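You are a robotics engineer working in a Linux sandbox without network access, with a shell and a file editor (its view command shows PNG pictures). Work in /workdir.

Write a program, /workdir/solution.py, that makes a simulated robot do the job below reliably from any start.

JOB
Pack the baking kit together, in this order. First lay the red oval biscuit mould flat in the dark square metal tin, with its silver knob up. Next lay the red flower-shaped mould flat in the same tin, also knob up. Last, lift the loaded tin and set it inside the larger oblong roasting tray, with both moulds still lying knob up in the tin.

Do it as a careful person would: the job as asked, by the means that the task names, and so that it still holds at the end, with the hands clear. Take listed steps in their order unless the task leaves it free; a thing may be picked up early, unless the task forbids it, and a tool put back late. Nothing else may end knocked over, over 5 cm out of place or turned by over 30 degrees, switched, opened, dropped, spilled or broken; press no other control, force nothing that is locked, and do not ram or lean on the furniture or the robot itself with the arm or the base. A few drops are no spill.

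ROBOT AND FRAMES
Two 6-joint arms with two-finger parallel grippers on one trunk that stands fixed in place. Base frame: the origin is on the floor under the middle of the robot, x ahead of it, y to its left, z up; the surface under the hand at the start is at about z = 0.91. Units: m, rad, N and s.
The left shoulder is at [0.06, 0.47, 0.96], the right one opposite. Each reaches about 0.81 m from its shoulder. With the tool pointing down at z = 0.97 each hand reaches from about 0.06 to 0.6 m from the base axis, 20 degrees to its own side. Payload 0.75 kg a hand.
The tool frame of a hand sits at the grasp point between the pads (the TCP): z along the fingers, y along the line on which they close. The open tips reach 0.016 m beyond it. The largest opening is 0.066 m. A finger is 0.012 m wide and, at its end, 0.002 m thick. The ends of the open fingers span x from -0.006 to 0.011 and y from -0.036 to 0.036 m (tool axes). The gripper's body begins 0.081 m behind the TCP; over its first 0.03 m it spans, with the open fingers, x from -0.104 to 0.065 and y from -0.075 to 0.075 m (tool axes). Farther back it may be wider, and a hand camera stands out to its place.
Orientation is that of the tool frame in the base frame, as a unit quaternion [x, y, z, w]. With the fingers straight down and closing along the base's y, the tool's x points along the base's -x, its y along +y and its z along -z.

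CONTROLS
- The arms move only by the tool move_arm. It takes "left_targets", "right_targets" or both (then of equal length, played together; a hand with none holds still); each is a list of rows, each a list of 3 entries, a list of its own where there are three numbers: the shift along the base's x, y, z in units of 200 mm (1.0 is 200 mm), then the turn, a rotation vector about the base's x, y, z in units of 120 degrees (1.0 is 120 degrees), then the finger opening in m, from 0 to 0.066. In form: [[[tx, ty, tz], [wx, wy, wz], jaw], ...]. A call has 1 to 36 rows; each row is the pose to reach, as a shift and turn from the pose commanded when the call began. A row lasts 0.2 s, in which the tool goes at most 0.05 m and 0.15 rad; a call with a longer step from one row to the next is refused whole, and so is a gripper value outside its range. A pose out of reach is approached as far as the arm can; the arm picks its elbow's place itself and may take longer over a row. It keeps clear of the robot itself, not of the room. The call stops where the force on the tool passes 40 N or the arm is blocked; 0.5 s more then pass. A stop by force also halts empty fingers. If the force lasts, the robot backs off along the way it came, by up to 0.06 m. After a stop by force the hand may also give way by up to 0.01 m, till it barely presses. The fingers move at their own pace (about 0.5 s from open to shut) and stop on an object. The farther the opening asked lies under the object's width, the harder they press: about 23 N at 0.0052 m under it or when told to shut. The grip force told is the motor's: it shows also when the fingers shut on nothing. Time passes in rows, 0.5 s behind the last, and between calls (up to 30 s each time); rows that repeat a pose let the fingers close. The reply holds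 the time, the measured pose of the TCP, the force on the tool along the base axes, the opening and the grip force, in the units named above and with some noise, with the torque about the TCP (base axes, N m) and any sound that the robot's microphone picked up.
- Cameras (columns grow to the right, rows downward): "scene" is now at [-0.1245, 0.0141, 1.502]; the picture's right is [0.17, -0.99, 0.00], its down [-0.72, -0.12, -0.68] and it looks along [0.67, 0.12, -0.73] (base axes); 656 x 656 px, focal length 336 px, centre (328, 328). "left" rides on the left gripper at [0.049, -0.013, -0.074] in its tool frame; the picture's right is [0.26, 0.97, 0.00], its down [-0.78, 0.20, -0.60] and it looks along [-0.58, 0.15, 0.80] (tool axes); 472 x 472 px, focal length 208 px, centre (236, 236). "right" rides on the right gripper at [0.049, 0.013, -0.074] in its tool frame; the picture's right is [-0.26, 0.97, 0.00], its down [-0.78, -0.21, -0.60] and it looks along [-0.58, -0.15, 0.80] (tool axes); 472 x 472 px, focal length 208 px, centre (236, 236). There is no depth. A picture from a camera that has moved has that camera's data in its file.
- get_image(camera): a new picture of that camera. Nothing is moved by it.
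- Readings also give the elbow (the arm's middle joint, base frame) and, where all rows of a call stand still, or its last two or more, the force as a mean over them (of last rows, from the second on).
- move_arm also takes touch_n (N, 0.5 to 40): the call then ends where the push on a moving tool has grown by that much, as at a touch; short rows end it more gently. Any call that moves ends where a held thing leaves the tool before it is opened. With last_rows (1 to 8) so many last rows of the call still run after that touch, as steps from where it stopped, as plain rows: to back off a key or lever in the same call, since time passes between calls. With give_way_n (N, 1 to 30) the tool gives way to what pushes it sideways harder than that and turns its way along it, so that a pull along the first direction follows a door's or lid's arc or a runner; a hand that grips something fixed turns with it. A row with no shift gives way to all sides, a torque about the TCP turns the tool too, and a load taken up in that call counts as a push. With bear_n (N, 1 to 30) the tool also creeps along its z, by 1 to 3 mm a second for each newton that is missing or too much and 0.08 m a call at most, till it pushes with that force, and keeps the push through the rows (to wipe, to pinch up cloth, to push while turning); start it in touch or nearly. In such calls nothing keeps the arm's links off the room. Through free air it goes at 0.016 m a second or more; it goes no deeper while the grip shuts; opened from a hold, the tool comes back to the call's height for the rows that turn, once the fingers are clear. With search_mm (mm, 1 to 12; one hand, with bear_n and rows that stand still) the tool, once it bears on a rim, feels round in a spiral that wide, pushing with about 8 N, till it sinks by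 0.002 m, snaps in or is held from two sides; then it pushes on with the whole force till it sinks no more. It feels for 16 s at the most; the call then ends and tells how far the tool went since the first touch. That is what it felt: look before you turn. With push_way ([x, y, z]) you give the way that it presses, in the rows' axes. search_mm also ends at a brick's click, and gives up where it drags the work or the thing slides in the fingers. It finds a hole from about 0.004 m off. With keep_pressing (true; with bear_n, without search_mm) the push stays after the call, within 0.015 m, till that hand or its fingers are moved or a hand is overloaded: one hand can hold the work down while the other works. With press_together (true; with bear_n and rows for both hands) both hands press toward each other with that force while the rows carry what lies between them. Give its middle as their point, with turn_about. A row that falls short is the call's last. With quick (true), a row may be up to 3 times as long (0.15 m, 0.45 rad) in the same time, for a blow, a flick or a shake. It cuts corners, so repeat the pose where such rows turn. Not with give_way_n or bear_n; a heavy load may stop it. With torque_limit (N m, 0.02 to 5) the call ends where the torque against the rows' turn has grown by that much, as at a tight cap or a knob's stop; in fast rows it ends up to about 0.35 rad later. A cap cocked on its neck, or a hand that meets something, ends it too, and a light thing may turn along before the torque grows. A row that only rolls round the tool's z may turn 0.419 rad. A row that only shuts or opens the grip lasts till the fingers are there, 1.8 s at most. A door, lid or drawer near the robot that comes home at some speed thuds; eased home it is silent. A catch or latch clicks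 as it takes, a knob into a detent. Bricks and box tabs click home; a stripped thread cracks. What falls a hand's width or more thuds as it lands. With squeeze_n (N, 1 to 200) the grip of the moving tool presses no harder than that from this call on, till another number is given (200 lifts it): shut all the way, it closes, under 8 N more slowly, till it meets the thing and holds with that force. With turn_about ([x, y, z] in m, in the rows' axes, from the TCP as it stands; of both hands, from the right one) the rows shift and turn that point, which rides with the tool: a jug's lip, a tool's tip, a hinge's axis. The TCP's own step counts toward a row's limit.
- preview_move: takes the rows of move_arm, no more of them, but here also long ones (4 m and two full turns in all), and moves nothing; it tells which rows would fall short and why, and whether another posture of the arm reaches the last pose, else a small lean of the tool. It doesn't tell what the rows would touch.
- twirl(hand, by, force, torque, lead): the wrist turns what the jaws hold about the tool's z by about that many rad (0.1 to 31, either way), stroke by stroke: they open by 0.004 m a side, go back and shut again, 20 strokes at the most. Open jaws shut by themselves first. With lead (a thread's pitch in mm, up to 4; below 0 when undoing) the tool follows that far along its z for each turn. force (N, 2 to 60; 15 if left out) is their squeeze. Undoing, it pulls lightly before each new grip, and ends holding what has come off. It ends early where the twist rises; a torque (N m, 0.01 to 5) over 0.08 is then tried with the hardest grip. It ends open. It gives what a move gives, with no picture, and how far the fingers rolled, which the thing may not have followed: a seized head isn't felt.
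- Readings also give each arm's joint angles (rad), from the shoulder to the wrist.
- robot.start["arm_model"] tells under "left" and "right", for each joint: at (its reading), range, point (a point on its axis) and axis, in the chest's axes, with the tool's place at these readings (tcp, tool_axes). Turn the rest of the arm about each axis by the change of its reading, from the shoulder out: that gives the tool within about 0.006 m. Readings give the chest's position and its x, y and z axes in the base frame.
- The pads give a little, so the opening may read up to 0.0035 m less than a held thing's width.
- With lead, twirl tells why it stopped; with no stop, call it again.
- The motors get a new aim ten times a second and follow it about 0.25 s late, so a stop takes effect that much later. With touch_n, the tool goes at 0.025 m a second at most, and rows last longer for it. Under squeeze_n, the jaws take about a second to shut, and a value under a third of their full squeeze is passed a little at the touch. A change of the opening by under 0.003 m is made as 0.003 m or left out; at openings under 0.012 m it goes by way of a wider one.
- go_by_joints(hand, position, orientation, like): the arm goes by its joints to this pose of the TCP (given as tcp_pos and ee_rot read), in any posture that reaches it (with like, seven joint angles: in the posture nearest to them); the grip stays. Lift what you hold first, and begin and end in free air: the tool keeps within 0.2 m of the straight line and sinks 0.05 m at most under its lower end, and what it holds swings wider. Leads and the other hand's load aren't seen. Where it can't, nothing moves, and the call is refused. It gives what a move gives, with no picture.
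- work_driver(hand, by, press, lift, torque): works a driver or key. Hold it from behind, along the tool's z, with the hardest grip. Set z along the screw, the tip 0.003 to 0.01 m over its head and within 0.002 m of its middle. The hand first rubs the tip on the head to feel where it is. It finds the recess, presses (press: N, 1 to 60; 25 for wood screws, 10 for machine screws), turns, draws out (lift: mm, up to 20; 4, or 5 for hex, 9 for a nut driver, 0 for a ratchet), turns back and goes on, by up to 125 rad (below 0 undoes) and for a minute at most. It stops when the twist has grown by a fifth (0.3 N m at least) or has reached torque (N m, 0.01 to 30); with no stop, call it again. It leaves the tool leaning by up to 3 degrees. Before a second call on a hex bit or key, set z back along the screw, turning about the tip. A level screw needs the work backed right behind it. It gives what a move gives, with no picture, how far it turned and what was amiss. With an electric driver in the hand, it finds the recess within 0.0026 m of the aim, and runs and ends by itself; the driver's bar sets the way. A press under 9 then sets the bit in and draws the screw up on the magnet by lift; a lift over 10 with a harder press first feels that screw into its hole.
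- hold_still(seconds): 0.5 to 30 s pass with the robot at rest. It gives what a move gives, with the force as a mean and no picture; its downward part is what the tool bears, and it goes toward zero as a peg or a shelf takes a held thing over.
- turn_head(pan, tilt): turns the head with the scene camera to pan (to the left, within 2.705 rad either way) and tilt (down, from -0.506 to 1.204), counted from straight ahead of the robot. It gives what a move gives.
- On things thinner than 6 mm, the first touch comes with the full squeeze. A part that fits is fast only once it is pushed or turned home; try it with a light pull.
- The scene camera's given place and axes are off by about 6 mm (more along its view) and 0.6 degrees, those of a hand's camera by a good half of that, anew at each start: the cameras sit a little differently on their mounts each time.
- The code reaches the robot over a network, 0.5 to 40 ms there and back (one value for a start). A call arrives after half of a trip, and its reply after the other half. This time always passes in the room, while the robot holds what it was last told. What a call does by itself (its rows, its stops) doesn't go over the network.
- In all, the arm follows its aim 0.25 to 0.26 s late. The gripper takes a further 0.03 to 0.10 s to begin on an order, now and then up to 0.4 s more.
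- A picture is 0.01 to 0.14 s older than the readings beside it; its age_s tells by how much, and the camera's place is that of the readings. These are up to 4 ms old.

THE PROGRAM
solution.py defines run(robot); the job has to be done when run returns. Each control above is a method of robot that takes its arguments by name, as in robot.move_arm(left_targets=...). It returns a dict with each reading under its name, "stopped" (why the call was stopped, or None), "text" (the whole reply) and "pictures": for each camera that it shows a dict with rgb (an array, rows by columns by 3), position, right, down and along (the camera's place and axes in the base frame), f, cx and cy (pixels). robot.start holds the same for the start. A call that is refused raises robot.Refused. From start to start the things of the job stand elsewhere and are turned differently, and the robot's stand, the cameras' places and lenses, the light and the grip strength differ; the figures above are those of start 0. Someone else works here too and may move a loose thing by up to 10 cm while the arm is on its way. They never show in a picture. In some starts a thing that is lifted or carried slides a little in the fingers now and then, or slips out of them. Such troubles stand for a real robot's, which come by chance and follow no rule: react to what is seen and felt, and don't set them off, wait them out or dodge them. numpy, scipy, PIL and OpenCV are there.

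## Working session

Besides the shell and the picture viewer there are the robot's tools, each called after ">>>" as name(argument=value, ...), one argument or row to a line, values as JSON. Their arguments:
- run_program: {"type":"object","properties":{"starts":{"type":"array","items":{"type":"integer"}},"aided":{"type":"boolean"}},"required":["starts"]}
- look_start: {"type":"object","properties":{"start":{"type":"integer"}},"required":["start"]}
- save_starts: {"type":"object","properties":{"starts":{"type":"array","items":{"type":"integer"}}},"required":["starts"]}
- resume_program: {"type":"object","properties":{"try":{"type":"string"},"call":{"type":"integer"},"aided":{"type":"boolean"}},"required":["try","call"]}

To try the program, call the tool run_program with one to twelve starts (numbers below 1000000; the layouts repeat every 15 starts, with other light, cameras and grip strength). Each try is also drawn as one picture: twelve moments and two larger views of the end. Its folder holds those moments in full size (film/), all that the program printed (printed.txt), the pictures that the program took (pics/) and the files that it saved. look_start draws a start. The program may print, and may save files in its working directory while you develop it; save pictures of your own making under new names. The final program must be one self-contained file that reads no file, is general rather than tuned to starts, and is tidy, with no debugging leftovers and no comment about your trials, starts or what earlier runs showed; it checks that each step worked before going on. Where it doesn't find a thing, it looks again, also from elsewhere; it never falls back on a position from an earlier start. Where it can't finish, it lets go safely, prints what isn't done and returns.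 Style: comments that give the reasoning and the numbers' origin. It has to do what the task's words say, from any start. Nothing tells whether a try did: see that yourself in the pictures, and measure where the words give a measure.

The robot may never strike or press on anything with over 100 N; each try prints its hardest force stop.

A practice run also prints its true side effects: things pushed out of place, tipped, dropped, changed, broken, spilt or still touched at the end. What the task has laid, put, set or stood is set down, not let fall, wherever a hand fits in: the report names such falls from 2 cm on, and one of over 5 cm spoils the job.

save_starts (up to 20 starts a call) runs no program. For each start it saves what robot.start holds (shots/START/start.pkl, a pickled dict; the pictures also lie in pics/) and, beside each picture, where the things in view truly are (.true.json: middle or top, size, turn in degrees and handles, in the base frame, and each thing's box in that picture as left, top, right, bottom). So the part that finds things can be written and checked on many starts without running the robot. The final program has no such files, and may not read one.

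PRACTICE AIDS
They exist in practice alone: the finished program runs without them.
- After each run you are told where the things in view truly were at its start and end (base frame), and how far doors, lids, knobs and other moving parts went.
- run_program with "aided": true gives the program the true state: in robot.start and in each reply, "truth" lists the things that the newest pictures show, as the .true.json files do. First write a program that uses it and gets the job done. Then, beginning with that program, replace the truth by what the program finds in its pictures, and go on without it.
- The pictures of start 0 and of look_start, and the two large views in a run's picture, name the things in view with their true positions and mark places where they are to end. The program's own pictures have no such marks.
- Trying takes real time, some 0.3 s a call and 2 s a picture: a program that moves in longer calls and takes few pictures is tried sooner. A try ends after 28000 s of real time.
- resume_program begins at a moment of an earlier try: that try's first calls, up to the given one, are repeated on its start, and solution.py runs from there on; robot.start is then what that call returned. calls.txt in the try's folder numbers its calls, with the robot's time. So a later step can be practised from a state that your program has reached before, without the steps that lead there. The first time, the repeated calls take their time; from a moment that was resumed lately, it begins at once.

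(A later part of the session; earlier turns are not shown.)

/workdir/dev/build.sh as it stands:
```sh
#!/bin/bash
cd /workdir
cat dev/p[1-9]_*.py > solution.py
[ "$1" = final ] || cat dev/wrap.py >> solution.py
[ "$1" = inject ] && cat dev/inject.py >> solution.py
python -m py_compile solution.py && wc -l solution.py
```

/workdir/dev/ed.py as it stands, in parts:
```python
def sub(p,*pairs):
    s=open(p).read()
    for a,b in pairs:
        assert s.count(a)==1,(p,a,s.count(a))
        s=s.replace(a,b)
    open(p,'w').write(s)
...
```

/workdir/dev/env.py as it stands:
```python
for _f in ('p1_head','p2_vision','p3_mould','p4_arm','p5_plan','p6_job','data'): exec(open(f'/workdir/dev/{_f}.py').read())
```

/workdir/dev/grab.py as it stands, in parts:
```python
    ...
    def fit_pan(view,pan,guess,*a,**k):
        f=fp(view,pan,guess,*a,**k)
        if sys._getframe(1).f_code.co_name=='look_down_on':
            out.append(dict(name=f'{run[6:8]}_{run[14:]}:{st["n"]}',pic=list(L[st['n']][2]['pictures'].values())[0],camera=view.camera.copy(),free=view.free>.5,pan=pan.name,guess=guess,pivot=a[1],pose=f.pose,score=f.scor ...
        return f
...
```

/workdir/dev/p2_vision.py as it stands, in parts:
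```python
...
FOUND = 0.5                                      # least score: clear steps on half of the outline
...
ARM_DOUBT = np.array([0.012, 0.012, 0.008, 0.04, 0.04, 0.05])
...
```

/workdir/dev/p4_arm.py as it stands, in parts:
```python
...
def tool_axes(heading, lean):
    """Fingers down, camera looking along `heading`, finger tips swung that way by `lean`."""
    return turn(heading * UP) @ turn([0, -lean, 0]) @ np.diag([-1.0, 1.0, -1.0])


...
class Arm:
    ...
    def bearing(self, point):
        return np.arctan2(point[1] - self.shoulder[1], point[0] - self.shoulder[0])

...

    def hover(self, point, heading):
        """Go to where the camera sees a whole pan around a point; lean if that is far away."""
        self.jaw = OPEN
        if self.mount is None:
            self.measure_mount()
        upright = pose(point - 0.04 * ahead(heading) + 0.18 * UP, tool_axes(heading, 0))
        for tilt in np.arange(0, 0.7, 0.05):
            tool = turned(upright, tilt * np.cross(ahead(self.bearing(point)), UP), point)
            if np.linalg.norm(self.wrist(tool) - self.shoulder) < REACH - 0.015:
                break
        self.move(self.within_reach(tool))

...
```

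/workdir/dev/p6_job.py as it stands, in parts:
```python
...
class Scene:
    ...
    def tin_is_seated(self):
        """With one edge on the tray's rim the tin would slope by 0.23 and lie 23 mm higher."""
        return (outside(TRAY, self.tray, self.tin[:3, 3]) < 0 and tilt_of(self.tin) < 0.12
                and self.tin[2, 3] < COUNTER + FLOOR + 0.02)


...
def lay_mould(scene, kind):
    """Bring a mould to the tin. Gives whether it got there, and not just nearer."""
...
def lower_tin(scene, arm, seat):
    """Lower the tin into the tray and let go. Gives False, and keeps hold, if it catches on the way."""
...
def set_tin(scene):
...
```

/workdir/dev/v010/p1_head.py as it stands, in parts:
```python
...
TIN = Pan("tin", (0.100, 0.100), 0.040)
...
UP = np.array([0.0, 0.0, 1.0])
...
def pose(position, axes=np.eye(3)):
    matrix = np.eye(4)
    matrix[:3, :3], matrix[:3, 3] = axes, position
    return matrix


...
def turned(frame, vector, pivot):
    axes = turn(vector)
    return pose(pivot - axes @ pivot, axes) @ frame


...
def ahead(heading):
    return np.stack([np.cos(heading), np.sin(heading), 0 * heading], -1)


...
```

```bash
cd /workdir; cat dev/p6_job.py
```

```text
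# ---------------------------------------------------------------------------------------------
# Keeping track of the four things
# ---------------------------------------------------------------------------------------------
class Scene:
    """Where the things are, in the scene camera's frame; the hands are trued up to that."""

    def __init__(self, robot):
        self.robot, self.readings = robot, dict(robot.start)
        self.arms = [Arm(robot, name, self.readings) for name in ("right", "left")]
        self.mount = None                        # the scene camera's error, once measured
        self.tin = self.tray = None
        self.moulds = {}                         # poses by kind
        self.recognised = {}                     # where a hand camera last saw each kind
        self.tin_was_lifted = False

    @property
    def pans(self):
        return [(TIN, self.tin), (TRAY, self.tray)]

    @property
    def load(self):
        """The moulds that are in the tin, with their places in it."""
        return {kind: inv(self.tin) @ mould for kind, mould in self.moulds.items()
                if outside(TIN, self.tin, mould[:3, 3]) < 0}

    def move_tin(self, tin):
        self.moulds.update({kind: tin @ place for kind, place in self.load.items()})
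        self.tin = tin

    def overview(self):
        view = Overview(self.robot.get_image(camera="scene")["pictures"]["scene"])
        if self.mount is not None:
            view.camera = view.camera @ self.mount
        for arm in self.arms:
            arm.hide_in(view)
        return view

    def survey(self):
        """Withdraw the hands and find everything anew."""
        for arm in self.arms:
            arm.park()
        expected = self.tin
        for pan, tilt in ((0.0, 0.85), (0.35, 1.0), (-0.35, 0.7)):
            self.readings.update(self.robot.turn_head(pan=pan, tilt=tilt))
            view = self.overview()
            if self.find_pans(view):
                break
        else:
            raise Setback("the tin and the tray can't both be seen")
        self.name_moulds(view)
        if len(self.moulds) < 2:
            self.search_by_hand()
        middle = (self.moulds[OVAL][:3, 3] + self.moulds[FLOWER][:3, 3]) / 2
        if self.tin_was_lifted and outside(TRAY, self.tray, middle) < 0.17:   # may overlap the tray
            self.inspect_load(middle, expected)

    def find_pans(self, view):
        tray = find_tray(view)
        if tray is None:
            return False
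        hide_tray(view, tray)
        tin = find_tin(view)
        if tin is None and not self.tin_was_lifted:
            return False
        if self.mount is None:
            fix = levelling(view, [(TIN, tin), (TRAY, tray)])
            self.mount = inv(view.camera) @ fix @ view.camera
            tin, tray, view.camera = fix @ tin, fix @ tray, fix @ view.camera
        self.tray = view.on_counter(tray)
        if tin is not None:
            self.tin = view.on_counter(tin)
        return True

    def name_moulds(self, view):
        """From afar the shapes differ little, so the two are named as a pair."""
        def unlike(mould, kind):
            known = kind in self.recognised and apart(self.recognised[kind], mould.pose[kind]) < 0.03
            return mould.misfit[kind] - 0.005 * known

        def by_a_wall(mould):                    # which may hide a part of it
            return any(outside(*pan, mould.pose[OVAL][:3, 3]) < 0.08 for pan in self.pans)

        found = [mould for mould in find_moulds(view, self.pans, [0.005, 0.02, 0.02])
                 if mould.knob_up or by_a_wall(mould)]
        pairs = [(a, b) for a, b in permutations(found, 2)
                 if apart(a.pose[OVAL], b.pose[FLOWER]) > MOULD_RADIUS]
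        pair = min(pairs, key=lambda two: unlike(two[0], OVAL) + unlike(two[1], FLOWER), default=())
        self.moulds = {}
        for kind, mould in zip((OVAL, FLOWER), pair):
            frame = view.on_counter(mould.pose[kind])
            self.moulds[kind] = view.along_sight(frame, FLOOR * (outside(TIN, self.tin, frame[:3, 3]) < 0))

    def search_by_hand(self):
        """A mould may lie hidden by a wall: look into both pans and behind them."""
        for frame, beyond in ((self.tin, 0), (self.tray, 0), (self.tin, 0.17), (self.tray, 0.2)):
            point = frame[:3, 3] + [beyond, 0, 0]
            arm = nearer(self.arms, point)
            arm.hover(point, arm.bearing(point))
            self.sight_moulds(arm.look(), OVAL, FLOWER)
            arm.park()
            if len(self.moulds) == 2:
                return
        raise Setback("the moulds aren't both seen knob up")

    def sight_moulds(self, view, *kinds):
        """Measure these moulds in a hand camera's view. Gives whether all show, knob up."""
        seen = {}
        for mould in find_moulds(view, self.pans, [0.02, 0.15, 0.15]):
            kind, unlikely = sorted(mould.misfit, key=mould.misfit.get)
            # The two outlines differ by 1.5 to 2 mm on average.
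            if mould.knob_up and mould.misfit[kind] < min(0.0012, 0.7 * mould.misfit[unlikely]):
                seen.setdefault(kind, mould.pose[kind])
        self.recognised.update(seen)
        self.moulds.update({kind: seen[kind] for kind in kinds if kind in seen})
        return all(kind in seen for kind in kinds)

    def look_down_on(self, arm, pan, point, heading):
        """True up a hand by looking at a pan, in much the posture in which it is to work."""
        known = dict(self.pans)[pan]
        for aside, higher in ((0.0, 0.0), (0.4, 0.02), (-0.4, -0.02)):
            arm.hover(np.append(point[:2], known[2, 3] + higher), heading + aside)
            view = arm.look()
            for other in self.arms:
                if other is not arm and apart(other.tool, known) < 0.15:
                    other.hide_in(view)
            fit = fit_pan(view, pan, known, ARM_DOUBT, arm.tool[:3, 3], 10)
            if fit.score > FOUND:
                arm.true_up(view, fit.pose, known)
                return view
        raise Setback(f"the {pan.name} isn't where it was")

    def inspect_load(self, middle, expected):
        """Over the tray the tin is dark on dark and may lie askew, so a hand camera looks at it.

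        The moulds lie on its floor and give its height and tilt; its own edges give the rest.
        """
        arm = nearer(self.arms, (middle + self.tray[:3, 3]) / 2)
        heading = arm.bearing(middle)
        self.look_down_on(arm, TRAY, self.tray[:3, 3], heading)
        for aside in (0.0, 0.6, -0.6):
            arm.hover(middle + 0.04 * ahead(heading + aside), heading + aside)    # clear of the fingers
            view = arm.look()
            if self.sight_moulds(view, OVAL, FLOWER):
                break
        else:
            raise Setback("the moulds aren't both seen knob up")
        oval, flower = self.moulds[OVAL], self.moulds[FLOWER]
        middle, normal = (oval + flower)[:3, 3] / 2, unit((oval + flower)[:3, 2])
        x, y = (oval - flower)[:2, 3]
        unslid = flat(middle, np.arctan2(y, x) + np.pi / 4)      # they were laid on a diagonal
        guesses = [turned(level(frame, middle[2] - FLOOR - COUNTER), np.cross(UP, normal), middle)
                   for frame in (unslid, expected, self.tin)]
        hide_tray(view, self.tray)
        self.tin = likeliest(fit_pan(view, TIN, guess, [0.015, 0.015, 0.004, 0.03, 0.03, 0.15], reach=8)
                             for guess in guesses).pose
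        arm.park()

    def follow_tray(self, view):
        """Note where the tray is, if someone has moved it; then mask it in the view."""
        unmasked = view.free.copy()
        view.hide(corners(TIN, self.tin), 5)
        tray = find_tray(view, self.tray)
        if tray is not self.tray:
            self.tray = view.on_counter(tray)
        view.free = unmasked
        hide_tray(view, self.tray)

    def follow_pans(self):
        """Whether someone has moved a pan since it was last seen; if so, note where to."""
        view, tin, tray = self.overview(), self.tin, self.tray
        self.follow_tray(view)
        seen = find_tin(view, tin, self.load)
        if seen is not tin:
            self.move_tin(view.on_counter(seen))
        return self.tin is not tin or self.tray is not tray

    def fit_held_tin(self, arm, sag):
        """Look at the tray and at the tin in a hand, in which it may have tipped by `sag`."""
        view = self.overview()
        self.follow_tray(view)
        grip = arm.tool[:3, 3]
        fit = fit_pan(view, TIN, self.tin, [0.005, 0.005, 0.003, sag, sag, 0.03], grip, load=self.load)
        if fit.score < 0.4:
            return self.tin
        # The picture gives the line of sight; the height at the grip is better known from the arm.
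        return view.along_sight(fit.pose, (grip - to_base(fit.pose, to_local(self.tin, grip)))[2])

    def tin_is_seated(self):
        """With one edge on the tray's rim the tin would slope by 0.23 and lie 23 mm higher."""
        return (outside(TRAY, self.tray, self.tin[:3, 3]) < 0 and tilt_of(self.tin) < 0.12
                and self.tin[2, 3] < COUNTER + FLOOR + 0.02)


# ---------------------------------------------------------------------------------------------
# Laying a mould in the tin
# ---------------------------------------------------------------------------------------------
def goals_for(scene, kind, mould):
    """Places in the tin and, as a second choice, places from which another grip gets it there."""
    other = FLOWER if kind == OVAL else OVAL
    yield places_in_tin(scene.tin, scene.moulds[other] if other in scene.load else None)
    yield places_on_the_way(scene.arms, mould, scene.moulds[other], scene.pans)


def plan_pick(scene, kind, arms):
    for goals in goals_for(scene, kind, scene.moulds[kind]):
        plan = plan_mould(arms, scene.moulds[kind], goals, scene.pans)
        if plan:
            return plan
    raise Setback(f"the {kind} is out of reach")


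def pick_mould(scene, kind):
    """Take a mould by its knob. Gives the arm and the lean of its grip."""
    arm, heading, lean = plan_pick(scene, kind, scene.arms)
    scene.look_down_on(arm, TIN, scene.tin[:3, 3], arm.bearing(scene.tin[:3, 3]))
    arm.jaw = KNOB_JAW
    for height, short in ((0.07, 0.03), (0.10, 0.0)):
        tool = knob_grip(scene.moulds[kind], heading, lean)
        arm.move(arm.within_reach(shifted(tool, height * UP - short * ahead(heading))))
        if scene.sight_moulds(arm.look(), kind):
            break
    else:
        raise Setback(f"the {kind} isn't seen knob up where it was")
    mould = scene.moulds[kind]
    _, heading, lean = plan_pick(scene, kind, [arm])
    tool = knob_grip(mould, heading, lean)
    arm.move(arm.within_reach(shifted(tool, 0.06 * UP)))
    if scene.follow_pans():
        raise Setback("a pan has been moved")
    # A last look with the finger tips 12 mm over the knob.
    arm.move_exactly(shifted(tool, 0.022 * UP), within=0.006)
    if not scene.sight_moulds(arm.look(), kind) or apart(scene.moulds[kind], mould) > 0.015:
        raise Setback(f"the {kind} has been moved")
    arm.grip(knob_grip(scene.moulds[kind], heading, lean), 2 * KNOB_RADIUS, f"the {kind}'s knob")
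    return arm, lean


def lay_mould(scene, kind):
    """Bring a mould to the tin. Gives whether it got there, and not just nearer."""
    arm, lean = pick_mould(scene, kind)
    origin = scene.moulds.pop(kind)
    for _ in range(4):
        places = (best_place(arm, lean, origin, goals, scene.pans) for goals in goals_for(scene, kind, origin))
        _, goal, tool = next((place for place in places if place[0] < np.inf), (None, None, None))
        if goal is None:
            raise Setback(f"there is no place within reach for the {kind}")
        # It travels just 14 mm over the rims in its way, so that it can't fall far.
        path = np.linspace(arm.tool[:3, 3], tool[:3, 3], 30)
        over_tray = outside(TRAY, scene.tray, path).min() < MOULD_RADIUS + 0.025
        rim = max(corners(pan, frame)[:, 2].max() for pan, frame in scene.pans if pan is TIN or over_tray)
        above = shifted(tool, (rim + 0.014 - goal[2, 3]) * UP)
        arm.rise(above[2, 3])
        arm.move(arm.within_reach(above), 0.1)
        if not scene.follow_pans():
            break
    arm.set_down(tool, KNOB_JAW)
    scene.moulds[kind] = scene.recognised[kind] = goal
    scene.sight_moulds(arm.look(), kind)
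    if tilt_of(inv(goal) @ scene.moulds[kind]) > 0.14:      # on the other mould's edge it is 0.2
        raise Setback(f"the {kind} doesn't lie flat")
    return kind in scene.load


# ---------------------------------------------------------------------------------------------
# Setting the tin in the tray
# ---------------------------------------------------------------------------------------------
def grip_tin(scene, hold, may_be_moved):
    arm, tool = hold.arm, scene.tin @ hold.grip
    scene.look_down_on(arm, TIN, tool[:3, 3], heading_of(tool))
    arm.jaw = WALL_JAW
    arm.move(arm.within_reach(scene.tin @ shifted(hold.grip, 0.06 * UP)))
    # A last look with the finger tips 13 mm over the rim.
    arm.move_exactly(arm.within_reach(scene.tin @ shifted(hold.grip, 0.042 * UP)), within=0.005)
    if may_be_moved and scene.follow_pans():
        raise Setback("a pan has been moved")
    arm.grip(tool, WALL, "the tin's wall")


def steer_tin(scene, arm, goal):
    held = inv(arm.tool) @ scene.tin
    try:
        arm.move_exactly(arm.within_reach(goal @ inv(held)), 0.08, 0.005)
    finally:                                     # if it slips out, it comes down about there
        scene.move_tin(arm.tool @ held)


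def carry_tin(scene, arm, goal, sag=0.03):
    """Move the held tin, then see where it and the tray are. Gives its worst corner's miss."""
    steer_tin(scene, arm, goal)
    scene.move_tin(scene.fit_held_tin(arm, sag))
    return np.abs(corners(TIN, scene.tin) - corners(TIN, goal)).max()


def lift_tin(scene, arm):
    carry_tin(scene, arm, shifted(scene.tin, (COUNTER + TIN_LIFT - scene.tin[2, 3]) * UP), sag=0.07)
    if tilt_of(scene.tin) > 0.05:                # that would use up half of the clearance
        carry_tin(scene, arm, level(scene.tin, TIN_LIFT))


def hand_over(scene, giver, hold):
    taker = hold.arm
    grip_tin(scene, hold, may_be_moved=False)
    held = inv(taker.tool) @ scene.tin
    taker.support = level(scene.tin) @ inv(held)
    taker.move(shifted(taker.tool, 0.015 * UP), 0.05)       # the load makes an arm sink that far
    giver.set_jaw(WALL_JAW)
    giver.rise(giver.tool[2, 3] + 0.06)
    giver.park()
    scene.move_tin(taker.tool @ held)


def lower_tin(scene, arm, seat):
    """Lower the tin into the tray and let go. Gives False, and keeps hold, if it catches on the way."""
    tray, gap = scene.tray, arm.gap
    try:
        steer_tin(scene, arm, shifted(seat, 0.015 * UP))
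    except Setback:
        if arm.holding:
            return False
        raise
    # An edge on the rim would by now tip the tin by 0.15 and lever the fingers 1 to 2 mm apart.
    if tilt_of(scene.fit_held_tin(arm, 0.07)) > 0.1 or arm.gap > gap + 0.0008 or scene.tray is not tray:
        return False
    arm.set_down(seat @ inv(scene.tin) @ arm.tool, 0.02)
    return True


def set_tin(scene):
    holds = holds_on_tin(scene.arms, scene.tin, scene.tray, scene.moulds.values())
    hold = plan_tin(scene.arms, holds, scene.tin, scene.tray)[0].hold
    grip_tin(scene, hold, may_be_moved=True)
    scene.tin_was_lifted = True
    aside = 0.0                                  # from the tray's middle line
    for _ in range(6):
        lift_tin(scene, hold.arm)
        tray = scene.tray
        leg, *later = plan_tin(scene.arms, [(0, hold)], scene.tin, tray)
        goal = shifted(leg.goal, aside * tray[:3, 1])
        for _ in range(4):
            miss = carry_tin(scene, hold.arm, level(goal, TIN_LIFT))
            if miss < (0.015 if later else 0.007) or scene.tray is not tray:
                break
        if later:
            giver, hold = hold.arm, later[0].hold
            hand_over(scene, giver, hold)
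        elif scene.tray is tray:
            if lower_tin(scene, hold.arm, goal):
                return True
            aside = -aside or 0.012              # it caught on one of the long sides: try both
    raise Setback("the tin doesn't go into the tray")


# ---------------------------------------------------------------------------------------------
# The job
# ---------------------------------------------------------------------------------------------
def run(robot):
    scene, done = Scene(robot), set()
    steps = [OVAL, FLOWER, TIN.name]
    for _ in range(12):                          # three steps, a last look, and room for setbacks
        try:
            for arm in scene.arms:
                arm.let_go()
            scene.survey()
            # A step counts if it ran to its end and its result is still to be seen.
            done &= {*scene.load, *([TIN.name] if scene.tin_is_seated() else [])}
            step = next((step for step in steps if step not in done), None)
            if step is None:
                print("The kit is packed.")
                return
            if set_tin(scene) if step == TIN.name else lay_mould(scene, step):
                done.add(step)
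        except (Setback, robot.Refused) as setback:
            print(f"Setback: {setback}.")
    for arm in scene.arms:
        with suppress(Setback, robot.Refused):
            arm.let_go()
            arm.park()
    print("Not in place:", ", ".join(step for step in steps if step not in done) or "(unchecked)")
```

```bash
cd /workdir; cat dev/ed.py; cat dev/wrap.py; cat dev/inject.py; cat dev/t14.py; cat dev/show.sh
```

```text
def sub(p,*pairs):
    s=open(p).read()
    for a,b in pairs:
        assert s.count(a)==1,(p,a,s.count(a))
        s=s.replace(a,b)
    open(p,'w').write(s)
def cut(p,a,b,new):
    s=open(p).read(); i=s.index(a); j=s.index(b,i+1) if b else len(s); open(p,'w').write(s[:i]+new+s[j:])


# ======== development wrapper ========
import pickle as _pk, time as _tm, traceback as _tb, sys as _sys, os as _os
np.set_printoptions(precision=3,suppress=True,linewidth=220)
_NAMES={'brownie tray':'tin','roasting tray':'tray','oval biscuit mould':'oval mould','flower biscuit mould':'flower mould'}
_T={}; _LOG=[]; _TXT=[]; _IMS={}; _ST={'n':0,'pic':0,'cam':''}
def _say(*a): _TXT.append(' '.join(str(x) for x in a))
def _mm(v): return '['+' '.join('%d'%round(1000*x) for x in v)+']'
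def _dg(v): return '['+' '.join('%.1f'%np.degrees(x) for x in v)+']'
def _upd(things):
    for t in things or []:
        if isinstance(t,dict) and t.get('name') in _NAMES:
            p=t.get('centre') or t.get('top')
            if p: _T[_NAMES[t['name']]]=flat(p,np.radians(t.get('yaw',0)),p[2]-({'tin':.02,'tray':.025}.get(_NAMES[t['name']],.015) if 'centre' in t else .004))
class _Proxy:
    def __init__(s,r): s._r=r; s.start=r.start; s.Refused=r.Refused; _upd(r.start.get('truth')); _LOG.append(('start',{},_pack(r.start)))
    def __getattr__(s,name):
        f=getattr(s._r,name)
        def g(**kw):
            rep=f(**kw); _ST['n']+=1; _upd(rep.get('truth')); _LOG.append((name,kw,_pack(rep)))
            fr=_sys._getframe(1); who=[]
            while fr and fr.f_code.co_name!='run': who.append(fr.f_code.co_name); fr=fr.f_back
            who='/'.join(w for w in who[::-1] if w not in('send','picture','move'))
            if name=='get_image': _ST['pic']=_ST['n']; _ST['cam']=kw['camera']; _IMS[_ST['n']]=np.array(rep['pictures'][kw['camera']]['rgb'],np.uint8); _say(_ST['n'],'PIC',kw['camera'],who)
            elif name=='move_arm':
                h='left' if 'left_targets' in kw else 'right'; r=kw[h+'_targets']
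                _say(_ST['n'],'t%.0f'%rep['time_s'],h[0],who,len(r),'by',_mm(np.array(r[-1][0])*.2),_dg(np.array(r[-1][1])*2.094),'at',_mm(rep[h+'_tcp_pos']),'gap %.1f'%(1e3*rep[h+'_finger_gap']),'F',np.round(rep[h+'_contact_force']).astype(int),rep['stopped'] or '',*[l for l in rep['text'].split('\n') if 'sound' in l.lower() or 'short' in l.lower()])
            return rep
        return g
def _pack(rep):
    d=dict(rep); d['pictures']={c:{**p,'rgb':cv2.imencode('.png',np.asarray(p['rgb'],np.uint8))[1]} for c,p in (rep.get('pictures') or {}).items()}; return d
def _draw(view,P,col):
    im=_IMS.get(_ST['pic'])
    if im is None: return
    for u,v in view.project(P):
        if 0<=u<im.shape[1] and 0<=v<im.shape[0]: im[int(v),int(u)]=col; im[int(v),max(int(u)-1,0)]=col if im.shape[0]<600 else im[int(v),max(int(u)-1,0)]
def _err(name,F):
    if name not in _T: return ''
    return 'err '+_mm(F[:3,3]-_T[name][:3,3])+(' yaw %.1f'%np.degrees(wrap(yaw_of(F)-yaw_of(_T[name]),np.pi/2)) if name in('tin','tray') else '')
_fit_pan=fit_pan
def fit_pan(view,pan,guess,*a,**k):
    f=_fit_pan(view,pan,guess,*a,**k); _say('    fit',pan.name,'%.2f'%f.score,np.round(f.support,2),'at',_mm(f.pose[:3,3]),'yaw %.0f tilt %.1f'%(np.degrees(yaw_of(f.pose)),np.degrees(tilt_of(f.pose))),'moved',_mm(f.pose[:3,3]-guess[:3,3]),_dg(turn_between(guess,f.pose)),_err(pan.name,f.pose))
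    if f.score>.6 or _sys._getframe(1).f_code.co_name[0]!='<': _draw(view,to_base(f.pose,pan_edges(pan,f.pose,view).point[::1 if _ST['cam']!='scene' else 2]),(255,255,0) if pan is TIN else (0,255,255))
    return f
_find_moulds=find_moulds
def find_moulds(view,*a,**k):
    ms=_find_moulds(view,*a,**k)
    for m in ms:
        m=m._replace(pose=m.pose[min(m.misfit,key=m.misfit.get)])
        kind=min((OVAL,FLOWER),key=lambda q:apart(_T[q],m.pose) if q in _T else 9)
        _say('    mould o%.2f f%.2f'%(m.misfit[OVAL]*1e3,m.misfit[FLOWER]*1e3),'up',int(m.knob_up),'at',_mm(m.pose[:3,3]),'tilt %.1f'%np.degrees(tilt_of(m.pose)),kind[:4] if kind in _T else '',_err(kind,m.pose)); _draw(view,to_base(m.pose,np.linspace([0,0,0],[0,0,.03],30)),(0,255,0))
    return ms
_print=print
def print(*a): _say('PRINT',*a); _print(_ST['n'],*a)
_run=run
def run(robot):
    try: _run(_Proxy(robot))
    except Exception: _say(_tb.format_exc()); raise
    finally:
        open('debug.txt','w').write('\n'.join(_TXT)+'\n')
        if getattr(robot,'replay',False) is not True: _pk.dump(_LOG,open('log.pkl','wb'))
        _pk.dump({n:cv2.imencode('.jpg',im[...,::-1],[1,92])[1] for n,im in _IMS.items()},open('marks.pkl','wb'))

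_OVALS={0: [0.58, -0.007], 1: [0.569, -0.071], 2: [0.598, -0.168], 3: [0.552, -0.141], 4: [0.537, -0.173], 5: [0.543, -0.116], 6: [0.478, -0.124], 7: [0.541, -0.158], 8: [0.558, -0.259], 9: [0.553, -0.147], 10: [0.552, -0.148], 11: [0.521, -0.095], 12: [0.557, -0.149], 13: [0.572, 0.017], 14: [0.55, -0.13]}
_INJ={7:[('tin',.82)],0:[('tinl',.7)],10:[('tin',.75)],8:[('tin',.6)],9:[('tinl',.6)],3:[('tin',.4)],12:[('tin',1.0)],4:[('tin',.85)]}
def _inject(real):
    class R:
        start=real.start; Refused=real.Refused
        def __getattr__(s,n): return getattr(real,n)
        def move_arm(s,**kw):
            h='left' if 'left_targets' in kw else 'right'; rows=kw[h+'_targets']
            fr=_sys._getframe(1); who=[]
            while fr: who.append(fr.f_code.co_name); fr=fr.f_back
            d=np.linalg.norm(np.array([r[0] for r in rows])[:,:2],axis=1)*.2
            if todo and rows[-1][2]==0 and d[-1]>.08 and 'let_go' not in who:
                what='tin' if 'carry_tin' in who else 'mould'
                if todo[0] is None: todo.pop(0)
                elif todo[0][0] in (what,what+h[0]):
                    k=int(np.argmax(d>=todo.pop(0)[1]*d[-1]-1e-9))
                    real.move_arm(**{h+'_targets':rows[:k+1]})
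                    z=[0,0,0]; o=.03 if what=='mould' else .022
                    real.move_arm(**{h+'_targets':[[z,z,o]]*4+[[[0,0,.1],z,o]]*2})
                    rep=dict(real.move_arm(**{h+'_targets':[[z,z,0]]*4}))
                    if rep[h+'_finger_gap']<.001: rep['stopped']='INJECTED the held thing left the tool'
                    print('injected',what,rep[h+'_finger_gap'])
                    return rep
            return real.move_arm(**kw)
    _upd(real.start.get('truth'))
    lay=min(_OVALS,key=lambda s:np.linalg.norm(_T[OVAL][:2,3]-_OVALS[s])); todo=list(_INJ.get(lay,[]))
    return R()
_run2=run
def run(robot): _run2(_inject(robot))
exec(open('/workdir/dev/env.py').read())
cv2.setNumThreads(1)
from multiprocessing import Pool
D=sum((pickle.load(open(f,'rb')) for f in sorted(glob.glob('/tmp/fits_*.pkl'))),[])
def one(k):
    d=D[k]; v=View({**d['pic'],'rgb':cv2.imdecode(d['pic']['rgb'],1)}); v.camera=d['camera']; v.free=np.float32(d['free']); pan=TIN if d['pan']=='tin' else TRAY
    f=fit_pan(v,pan,d['pose'],ARM_DOUBT,reach=8)
    g=to_local(d['pose'],d['pivot']); g[2]=.02
    return d['name']+pan.name[1],d['score'],f.score,np.round(1e3*(to_base(f.pose,g)-to_base(d['pose'],g))).astype(int),np.degrees(np.linalg.norm(turn_between(f.pose,d['pose'])))
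R=Pool(2).map(one,range(len(D)))
print(len(R),np.percentile([np.linalg.norm(r[3]) for r in R],[50,90]))
for r in R:
    if np.linalg.norm(r[3])>4: print('%s %.2f %.2f %s %.1f'%r)
#!/bin/bash
# show.sh run from to
awk -v a=$2 -v b=$3 '/^[0-9]+ /{n=$1} n>=a && n<=b' /workdir/runs/$1/debug.txt | sed 's/pack_mould/pm/; s/pack_tin/pt/; s/move_exactly/mx/; s/look_down_on/ldo/; s/^    / /' | cut -c1-${4:-175}
```

```bash
cd /workdir; cat runs/014_start18/printed.txt | head -40; ls runs/014_start18; sed -n 1,400p runs/014_start18/debug.txt | cut -c1-200 | tail -120
```

```text
42 Setback: the flower mould has been moved.
88 injected tin 0.0
89 Setback: the right arm stopped: INJECTED the held thing left the tool.
113 Setback: the right hand is empty.
130 Setback: the right arm stopped: stopped in row 4 (right hand): the force on the tool passed its limit at 40 N (the readings are from after the stop); the commanded pose is now the measured one.
152 Setback: the right arm stopped: stopped in row 3 (right hand): the force on the tool passed its limit at 40 N (the readings are from after the stop); the commanded pose is now the measured one.
220 The kit is packed.
calls.txt
debug.txt
film
film.png
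log.pkl
marks.pkl
pics
printed.txt
solution.py
150 t250 r set_tin/grip_tin/grip 4 by [2 18 -29] [0.1 0.1 0.2] at [517 -77 1008] gap 29.4 F [-15 -14  14] 
151 t252 r set_tin/grip_tin/grip/move_exactly 4 by [-3 4 -35] [-1.9 1.4 0.7] at [519 -72 1007] gap 29.1 F [ 1 -9 32] 
152 t253 r set_tin/grip_tin/grip/move_exactly 4 by [-5 0 -34] [-2.6 2.9 0.6] at [518 -72 1008] gap 29.8 F [1 0 2] stopped in row 3 (right hand): the force on the tool passed its limit at 40 N (the rea
PRINT Setback: the right arm stopped: stopped in row 3 (right hand): the force on the tool passed its limit at 40 N (the readings are from after the stop); the commanded pose is now the measured one.
153 t258 r survey/park 22 by [-258 -518 112] [-44.4 45.2 -89.3] at [259 -588 1131] gap 30.1 F [ -6   5 -11] 
155 PIC scene survey/overview
    fit tray 0.72 [0.7  0.99 0.68 0.5 ] at [449 127 912] yaw 9 tilt 0.5 moved [1 -1 2] [0.0 -0.5 0.6] err [-3 7 2] yaw -0.4
    fit tin 0.51 [0.51 0.36 0.28 0.94] at [435 -76 914] yaw 8 tilt 0.3 moved [-3 1 4] [0.1 0.2 1.6] err [14 12 -23] yaw -1.4
    fit tin 0.54 [0.91 0.51 0.27 0.55] at [683 158 910] yaw 5 tilt 0.5 moved [1 0 0] [0.5 0.1 -1.2] err [262 246 -27] yaw -4.2
    fit tin 0.47 [0.87 0.22 0.27 0.51] at [682 110 909] yaw 2 tilt 0.5 moved [1 2 -1] [0.3 -0.4 -1.4] err [261 198 -28] yaw -7.4
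    fit tin 0.42 [0.92 0.44 0.12 0.25] at [677 165 913] yaw -5 tilt 0.4 moved [1 0 3] [-0.4 -0.1 1.2] err [256 253 -24] yaw -13.8
    fit tin 0.43 [0.44 0.67 0.42 0.21] at [712 159 894] yaw 11 tilt 0.4 moved [-14 3 -16] [0.4 -0.2 -0.5] err [291 247 -43] yaw 2.5
    mould o2.27 f2.57 up 1 at [825 -70 910] tilt 0.1 oval err [354 79 -11]
    mould o4.15 f4.25 up 0 at [442 -158 913] tilt 0.8 oval err [-29 -9 -8]
    mould o2.37 f2.23 up 1 at [404 -156 912] tilt 0.6 flow err [15 2 -10]
    mould o1.91 f2.40 up 1 at [482 -145 912] tilt 0.9 oval err [11 4 -9]
156 t266 r survey/inspect_load/look_down_on/hover 22 by [116 622 -82] [18.1 -22.6 38.1] at [376 30 1043] gap 65.9 F [-12 -21  -9] 
157 PIC right survey/inspect_load/look_down_on/look
    fit tray 0.53 [0.52 0.79 0.03 0.86] at [456 142 918] yaw 10 tilt 4.9 moved [5 15 8] [4.5 1.8 1.1] err [4 22 8] yaw 0.7
158 t268 r survey/inspect_load/hover 7 by [66 -189 44] [-14.4 13.0 0.2] at [445 -155 1076] gap 65.9 F [ -5  -4 -11] 
159 PIC right survey/inspect_load/look
    mould o1.99 f0.22 up 1 at [378 -152 919] tilt 18.0 flow err [-11 6 -3]
    mould o0.49 f1.97 up 1 at [461 -142 921] tilt 17.0 oval err [-10 7 0]
    fit tin 0.02 [ 0.02  0.03 -0.01  0.03] at [419 -149 916] yaw 51 tilt 17.2 moved [0 -3 0] [0.0 0.1 -0.9] err [-2 -61 -21] yaw 42.4
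    fit tin 0.77 [0.91 0.1  0.34 0.95] at [417 -79 926] yaw 11 tilt 16.5 moved [-11 18 -6] [-0.8 0.8 3.3] err [-4 9 -11] yaw 1.8
    fit tin 0.13 [0.05 0.18 0.2  0.14] at [690 148 1001] yaw 1 tilt 17.9 moved [5 1 3] [0.7 -0.1 -3.9] err [269 236 64] yaw -8.1
160 t272 r survey/inspect_load/park 16 by [-185 -435 44] [-7.0 3.9 -38.6] at [258 -591 1134] gap 65.9 F [ -2   2 -10] 
161 t277 r set_tin/grip_tin/look_down_on/hover 20 by [69 447 -28] [-1.9 0.4 98.5] at [326 -147 1107] gap 65.9 F [-12 -14 -12] 
162 PIC right set_tin/grip_tin/look_down_on/look
    fit tin 0.73 [0.94 1.   0.12 0.94] at [404 -62 943] yaw 10 tilt 19.3 moved [-14 18 17] [2.8 0.2 -0.7] err [-17 26 6] yaw 1.2
163 t279 r set_tin/grip_tin 5 by [-16 36 -81] [25.0 -0.8 0.7] at [310 -108 1016] gap 30.1 F [10 13  4] 
164 t280 r set_tin/grip_tin/move_exactly 2 by [-1 3 -7] [1.7 -1.1 -0.1] at [310 -105 1009] gap 30.1 F [12 12  3] 
165 PIC scene set_tin/grip_tin/follow_pans/overview
    fit tin 0.07 [-0.23 -0.3   0.74   nan   nan] at [421 -79 928] yaw 11 tilt 16.6 moved [3 0 3] [0.0 0.1 -0.1] err [0 9 -9] yaw 1.7
    fit tin 0.36 [ 0.09  0.3   0.97 -0.07  0.06] at [311 -99 906] yaw 1 tilt 0.4 moved [-2 5 -4] [0.2 -0.3 -1.2] err [-110 -11 -31] yaw -8.4
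    fit tin 0.20 [0.12 0.2  0.59 0.03 0.01] at [314 -29 906] yaw -1 tilt 0.2 moved [0 2 -4] [0.0 -0.2 -0.3] err [-107 59 -31] yaw -10.5
    fit tin 0.25 [ 0.17 -0.04  0.67  0.14  0.1 ] at [313 -58 905] yaw -1 tilt 0.2 moved [-4 -4 -5] [0.0 -0.2 -0.1] err [-108 30 -32] yaw -10.3
    fit tin 0.32 [ nan 0.17 0.87 0.03 0.07] at [310 -128 907] yaw -2 tilt 0.4 moved [-2 1 -3] [-0.3 -0.3 2.0] err [-111 -40 -30] yaw -11.2
    fit tin 0.42 [0.91 0.28 0.5   nan 0.18] at [450 -38 914] yaw -11 tilt 0.5 moved [-4 1 4] [0.1 -0.5 -0.7] err [29 50 -23] yaw -19.9
166 t283 r set_tin/grip_tin/grip 4 by [-4 11 -30] [-0.1 0.2 0.2] at [306 -97 993] gap 30.1 F [3 1 8] 
167 t284 r set_tin/grip_tin/grip/move_exactly 3 by [0 3 -25] [-1.6 1.4 0.4] at [306 -94 969] gap 30.1 F [1 1 7] 
168 t286 r set_tin/grip_tin/grip/set_jaw 4 by [0 0 0] [0.0 0.0 0.0] at [306 -93 968] gap 3.5 F [ 1 -2  9] 
169 t287 r set_tin/lift_tin/carry_tin/steer_tin/move_exactly 4 by [0 0 61] [0.0 -0.0 -0.0] at [305 -93 1003] gap 3.8 F [  2   1 -13] 
170 t288 r set_tin/lift_tin/carry_tin/steer_tin/move_exactly 2 by [1 0 27] [2.4 -2.2 -0.2] at [306 -92 1030] gap 3.8 F [  1   2 -12] 
171 PIC scene set_tin/lift_tin/carry_tin/fit_held_tin/overview
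    fit tin 0.66 [0.89 0.43 0.96  nan  nan] at [416 -65 986] yaw 13 tilt 16.4 moved [-2 13 -1] [-0.1 0.5 2.0] err [7 20 -8] yaw 0.8
172 t290 r set_tin/lift_tin/carry_tin/steer_tin/move_exactly 4 by [-3 9 2] [-15.7 -4.9 0.0] at [301 -85 1050] gap 3.8 F [ -8 -15 -12] 
173 t291 r set_tin/lift_tin/carry_tin/steer_tin/move_exactly 2 by [3 2 -18] [-2.0 1.6 -1.0] at [302 -83 1033] gap 3.8 F [-10 -14 -11] 
174 PIC scene set_tin/lift_tin/carry_tin/fit_held_tin/overview
    fit tin 0.53 [ nan 0.43 1.    nan  nan] at [420 -66 990] yaw 12 tilt 0.4 moved [5 -1 2] [0.4 -0.3 -0.9] err [11 13 -18] yaw 1.2
175 t294 r set_tin/carry_tin/steer_tin/move_exactly 8 by [-108 35 -1] [-0.4 0.2 17.8] at [199 -45 1019] gap 3.8 F [ 6 16 -1] 
176 t295 r set_tin/carry_tin/steer_tin/move_exactly 2 by [-4 -3 13] [1.5 -0.5 0.5] at [195 -46 1032] gap 3.8 F [ 7 18  1] 
177 PIC scene set_tin/carry_tin/fit_held_tin/overview
    fit tin 0.84 [0.89 0.78  nan  nan  nan] at [306 -3 991] yaw 29 tilt 1.3 moved [6 -4 4] [0.6 -1.1 -0.6] err [10 9 -15] yaw 0.2
178 t297 l set_tin/hand_over/grip_tin/look_down_on/hover/measure_mount 2 by [0 0 0] [1.6 0.1 0.0] at [260 594 1128] gap 65.9 F [4 4 7] 
179 PIC left set_tin/hand_over/grip_tin/look_down_on/hover/measure_mount
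180 t299 l set_tin/hand_over/grip_tin/look_down_on/hover/measure_mount 6 by [0 0 0] [0.5 -0.2 28.6] at [261 594 1127] gap 65.9 F [7 3 4] 
181 PIC left set_tin/hand_over/grip_tin/look_down_on/hover/measure_mount
182 t303 l set_tin/hand_over/grip_tin/look_down_on/hover 18 by [89 -481 31] [-2.2 -12.9 -88.7] at [350 113 1157] gap 65.9 F [-13  16 -15] 
183 PIC left set_tin/hand_over/grip_tin/look_down_on/look
    fit tin 0.87 [0.97 0.84  nan 0.71] at [296 -20 988] yaw 30 tilt 1.3 moved [-11 -18 -1] [0.1 2.3 1.1] err [1 -7 -18] yaw 1.3
184 t304 l set_tin/hand_over/grip_tin 4 by [34 -81 -80] [-18.8 -1.1 0.1] at [384 32 1082] gap 30.1 F [ 0 -1  6] 
185 t306 l set_tin/hand_over/grip_tin/move_exactly 3 by [0 1 -22] [0.0 0.5 0.4] at [384 32 1053] gap 30.1 F [ 4 -5  5] 
186 t307 l set_tin/hand_over/grip_tin/move_exactly 2 by [0 1 6] [-0.3 -0.1 -0.2] at [384 32 1053] gap 30.1 F [-1  0  0] 
187 t308 l set_tin/hand_over/grip_tin/move_exactly 2 by [0 1 6] [-0.0 -0.6 -0.2] at [384 33 1056] gap 30.1 F [-6  7 -7] 
188 t309 l set_tin/hand_over/grip_tin/grip 3 by [1 0 -29] [-0.4 -0.5 0.4] at [386 34 1030] gap 30.1 F [ 9 -9  4] 
189 t310 l set_tin/hand_over/grip_tin/grip/move_exactly 2 by [-1 -1 -12] [-0.4 0.0 -0.4] at [385 32 1017] gap 30.1 F [ 11 -10   6] 
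190 t311 l set_tin/hand_over/grip_tin/grip/set_jaw 4 by [0 0 0] [0.0 0.0 0.0] at [382 30 1017] gap 2.9 F [  7 -10   5] 
191 t312 l set_tin/hand_over 2 by [0 0 15] [0.0 0.0 0.0] at [383 31 1026] gap 3.2 F [-3  2 -7] 
192 t313 r set_tin/hand_over/set_jaw 4 by [0 0 0] [0.0 0.0 0.0] at [194 -48 1035] gap 30.4 F [ 3  5 -5] 
193 t315 r set_tin/hand_over/rise/move_exactly 4 by [0 0 60] [0.0 0.0 0.0] at [194 -49 1103] gap 30.4 F [ -4 -10  -9] 
194 t316 r set_tin/hand_over/rise/move_exactly 2 by [0 1 -8] [-1.2 0.3 -0.3] at [194 -49 1102] gap 30.4 F [-2 -8 -2] 
195 t317 r set_tin/hand_over/rise/move_exactly 2 by [0 1 -8] [-1.2 0.3 -0.3] at [194 -47 1097] gap 30.4 F [2 1 6] 
196 t322 r set_tin/hand_over/park 24 by [66 -543 23] [-4.6 12.3 -117.9] at [256 -589 1118] gap 30.4 F [-7  4 -9] 
197 t323 l set_tin/lift_tin/carry_tin/steer_tin/move_exactly 2 by [0 0 -11] [-0.0 0.0 0.0] at [384 33 1020] gap 3.8 F [ 6 -8  3] 
198 PIC scene set_tin/lift_tin/carry_tin/fit_held_tin/overview
    fit tin 0.82 [0.9  0.64 0.8  0.97 0.82] at [300 -7 986] yaw 30 tilt 4.0 moved [-9 -8 -5] [-0.1 -2.0 0.9] err [4 7 -5] yaw -0.3
199 t325 l set_tin/lift_tin/carry_tin/steer_tin/move_exactly 2 by [2 1 -9] [-1.3 3.8 0.0] at [385 35 1018] gap 3.8 F [-8  6 -3] 
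200 t326 l set_tin/lift_tin/carry_tin/steer_tin/move_exactly 2 by [1 -1 -7] [0.7 1.0 0.1] at [386 35 1010] gap 3.8 F [-10  12  -7] 
201 PIC scene set_tin/lift_tin/carry_tin/fit_held_tin/overview
    fit tin 0.82 [0.88 0.69 0.86 0.96 0.78] at [297 -7 986] yaw 30 tilt 0.9 moved [-1 0 0] [0.3 0.6 0.2] err [-1 6 -3] yaw 0.3
202 t330 l set_tin/carry_tin/steer_tin/move_exactly 12 by [148 96 1] [-0.5 -0.8 -21.6] at [534 130 1010] gap 3.8 F [-27  12 -11] 
203 PIC scene set_tin/carry_tin/fit_held_tin/overview
    fit tin 0.61 [ nan  nan 0.48 0.83 0.63] at [432 124 989] yaw 9 tilt 1.6 moved [2 -4 2] [0.2 0.5 -0.1] err [-3 7 -2] yaw -0.1
204 t332 l set_tin/lower_tin/steer_tin/move_exactly 4 by [3 1 -57] [-0.2 -1.6 -0.2] at [536 131 939] gap 3.8 F [ 26 -13   2] 
205 t333 l set_tin/lower_tin/steer_tin/move_exactly 2 by [2 0 15] [-0.3 -1.6 0.4] at [537 131 940] gap 3.8 F [10 -5 -7] 
206 t334 l set_tin/lower_tin/steer_tin/move_exactly 2 by [0 0 13] [-0.7 -1.2 0.1] at [538 132 954] gap 3.8 F [ 27 -12  -2] 
207 PIC scene set_tin/lower_tin/fit_held_tin/overview
    fit tin 0.29 [-0.77  0.57 -0.36  0.32  0.66] at [437 125 929] yaw 8 tilt 0.8 moved [0 -1 0] [-0.4 -0.3 -0.5] err [-2 6 -2] yaw 0.1
208 t336 l set_tin/lower_tin/set_down/move_exactly 2 by [-1 0 -4] [-0.0 0.4 -0.0] at [539 132 953] gap 3.8 F [ 30 -14   0] 
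209 t337 l set_tin/lower_tin/set_down 4 by [-2 0 -22] [0.1 0.6 0.1] at [537 132 939] gap 3.8 F [11 -7 -4] 
210 t338 l set_tin/lower_tin/set_down/set_jaw 4 by [0 0 0] [0.0 0.0 0.0] at [536 131 940] gap 19.8 F [20 -9 -1] 
211 t340 l set_tin/lower_tin/set_down/rise/move_exactly 5 by [0 0 77] [0.0 0.0 0.0] at [537 130 1037] gap 19.8 F [-26  12  -9] 
212 t341 l set_tin/lower_tin/set_down/rise/move_exactly 2 by [-1 1 -20] [1.0 1.7 -0.3] at [535 132 1021] gap 19.8 F [ 4 -1  7] 
213 t345 l survey/park 19 by [-275 458 99] [28.1 17.8 77.7] at [261 590 1116] gap 19.8 F [ 0 -1 -8] 
215 PIC scene survey/overview
    fit tray 0.75 [0.61 0.98 0.53 0.96] at [449 127 911] yaw 9 tilt 0.5 moved [1 -1 1] [-0.0 -0.5 0.7] err [-3 7 1] yaw -0.3
    fit tin 0.69 [0.86 0.46 0.75 0.6 ] at [688 158 909] yaw 6 tilt 0.5 moved [2 -1 -1] [0.1 0.4 -0.4] err [252 38 -5] yaw -2.4
    fit tin 0.62 [0.9  0.37 0.6  0.54] at [695 109 905] yaw 3 tilt 0.9 moved [6 5 -5] [0.2 0.8 -0.3] err [259 -11 -9] yaw -5.3
    fit tin 0.47 [0.93 0.5  0.18 0.32] at [680 163 912] yaw -5 tilt 0.5 moved [0 0 2] [-0.5 -0.1 1.1] err [244 43 -2] yaw -12.9
    fit tin 0.37 [0.02 0.64 0.39 0.47] at [797 304 906] yaw 15 tilt 0.2 moved [1 -2 -4] [0.0 -0.2 -0.2] err [361 184 -8] yaw 6.8
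    fit tin 0.35 [0.41 0.15 0.15 0.88] at [692 344 911] yaw 11 tilt 0.3 moved [-2 -2 1] [0.0 -0.3 -1.0] err [256 224 -3] yaw 3.0
    mould o4.40 f4.45 up 0 at [457 66 912] tilt 0.7 oval err [-29 11 -6]
    mould o2.15 f1.60 up 1 at [418 58 911] tilt 0.3 flow err [11 10 -7]
    mould o1.58 f2.02 up 1 at [497 63 912] tilt 0.1 oval err [11 8 -6]
216 t352 l survey/inspect_load/look_down_on/hover 16 by [155 -428 -29] [-0.8 -3.4 -45.1] at [415 164 1090] gap 65.9 F [-15  14 -11] 
217 PIC left survey/inspect_load/look_down_on/look
    fit tray 0.93 [0.99 0.99 0.99 0.72] at [451 116 909] yaw 10 tilt 0.9 moved [1 -12 -1] [-0.7 0.5 1.7] err [-1 -4 -1] yaw 1.3
218 t353 l survey/inspect_load/hover 3 by [15 -84 -17] [-9.3 -6.6 0.8] at [428 82 1071] gap 65.9 F [-15  15  -8] 
219 PIC left survey/inspect_load/look
    mould o1.97 f0.43 up 1 at [406 55 916] tilt 3.2 flow err [-1 7 -2]
    mould o0.49 f1.81 up 1 at [481 64 926] tilt 1.8 oval err [-5 9 8]
    mould o2.27 f2.97 up 0 at [710 -26 954] tilt 17.9 oval err [224 -81 36]
    mould o2.29 f3.06 up 0 at [801 -70 893] tilt 22.2 oval err [315 -125 -25]
    mould o1.93 f2.37 up 0 at [718 -31 953] tilt 12.8 oval err [232 -86 35]
    fit tin 0.11 [0.18 0.03 0.17 0.02] at [447 60 914] yaw 45 tilt 0.9 moved [4 1 -4] [-0.1 0.1 -6.8] err [11 -60 0] yaw 36.8
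    fit tin 0.95 [0.96 0.99 1.   0.91] at [435 128 914] yaw 8 tilt 0.6 moved [-2 2 -4] [-0.7 -0.0 -0.5] err [-1 8 0] yaw 0.1
    fit tin 0.66 [ nan 0.41 0.95 0.49] at [673 135 911] yaw 9 tilt 1.0 moved [-14 -23 -5] [-0.3 -1.6 3.2] err [237 15 -3] yaw 0.8
220 t359 l survey/inspect_load/park 18 by [-168 508 49] [6.2 12.6 44.6] at [260 585 1126] gap 65.9 F [ -8  -6 -10] 
PRINT The kit is packed.
```

```bash
cd /workdir; python - <<'E'
import sys; sys.path.insert(0,'dev')
from ed import *
sub('dev/p4_arm.py',
('''    def hover(self, point, heading):
        """Go to where the camera sees a whole pan around a point; lean if that is far away."""
''','''    def hover(self, point, heading, normal=UP):
        """Go to where the camera faces a whole pan around a point; lean if that is far away."""
'''),
('''        upright = pose(point - 0.04 * ahead(heading) + 0.18 * UP, tool_axes(heading, 0))
        for tilt in np.arange(0, 0.7, 0.05):
            tool = turned(upright, tilt * np.cross(ahead(self.bearing(point)), UP), point)
''','''        upright = pose(point - 0.04 * ahead(heading) + 0.18 * UP, tool_axes(heading, 0))
        for tilt in np.arange(0, 0.7, 0.05):
            tool = turned(upright, np.cross(UP, normal - tilt * ahead(self.bearing(point))), point)
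'''))
sub('dev/p6_job.py',
('''            arm.hover(np.append(point[:2], known[2, 3] + higher), heading + aside)
''','''            arm.hover(np.append(point[:2], known[2, 3] + higher), heading + aside, known[:3, 2])
'''),
('''            fit = fit_pan(view, pan, known, ARM_DOUBT, arm.tool[:3, 3], 10)
            if fit.score > FOUND:
''','''            # The first fit allows for a turn about the hand, the second for one about the pan.
            rough = fit_pan(view, pan, known, ARM_DOUBT, arm.tool[:3, 3], 10)
            fine = fit_pan(view, pan, rough.pose, ARM_DOUBT, reach=8)
            fit = fine if fine.score > rough.score else rough
            if fit.score > FOUND:
'''),
('''            if lower_tin(scene, hold.arm, goal):
                return True
''','''            if lower_tin(scene, hold.arm, goal):
                return
'''),
('''            # A step counts if it ran to its end and its result is still to be seen.
            done &= {*scene.load, *([TIN.name] if scene.tin_is_seated() else [])}
''','''            # A mould counts once it was seen to lie flat, and for as long as it stays in the tin.
            done &= set(scene.load)
            if scene.tin_is_seated():
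                done.add(TIN.name)
'''),
('''            if set_tin(scene) if step == TIN.name else lay_mould(scene, step):
                done.add(step)
''','''            if step == TIN.name:
                set_tin(scene)
            elif lay_mould(scene, step):
                done.add(step)
'''))
E
dev/build.sh
```

```text
1507 solution.py
```

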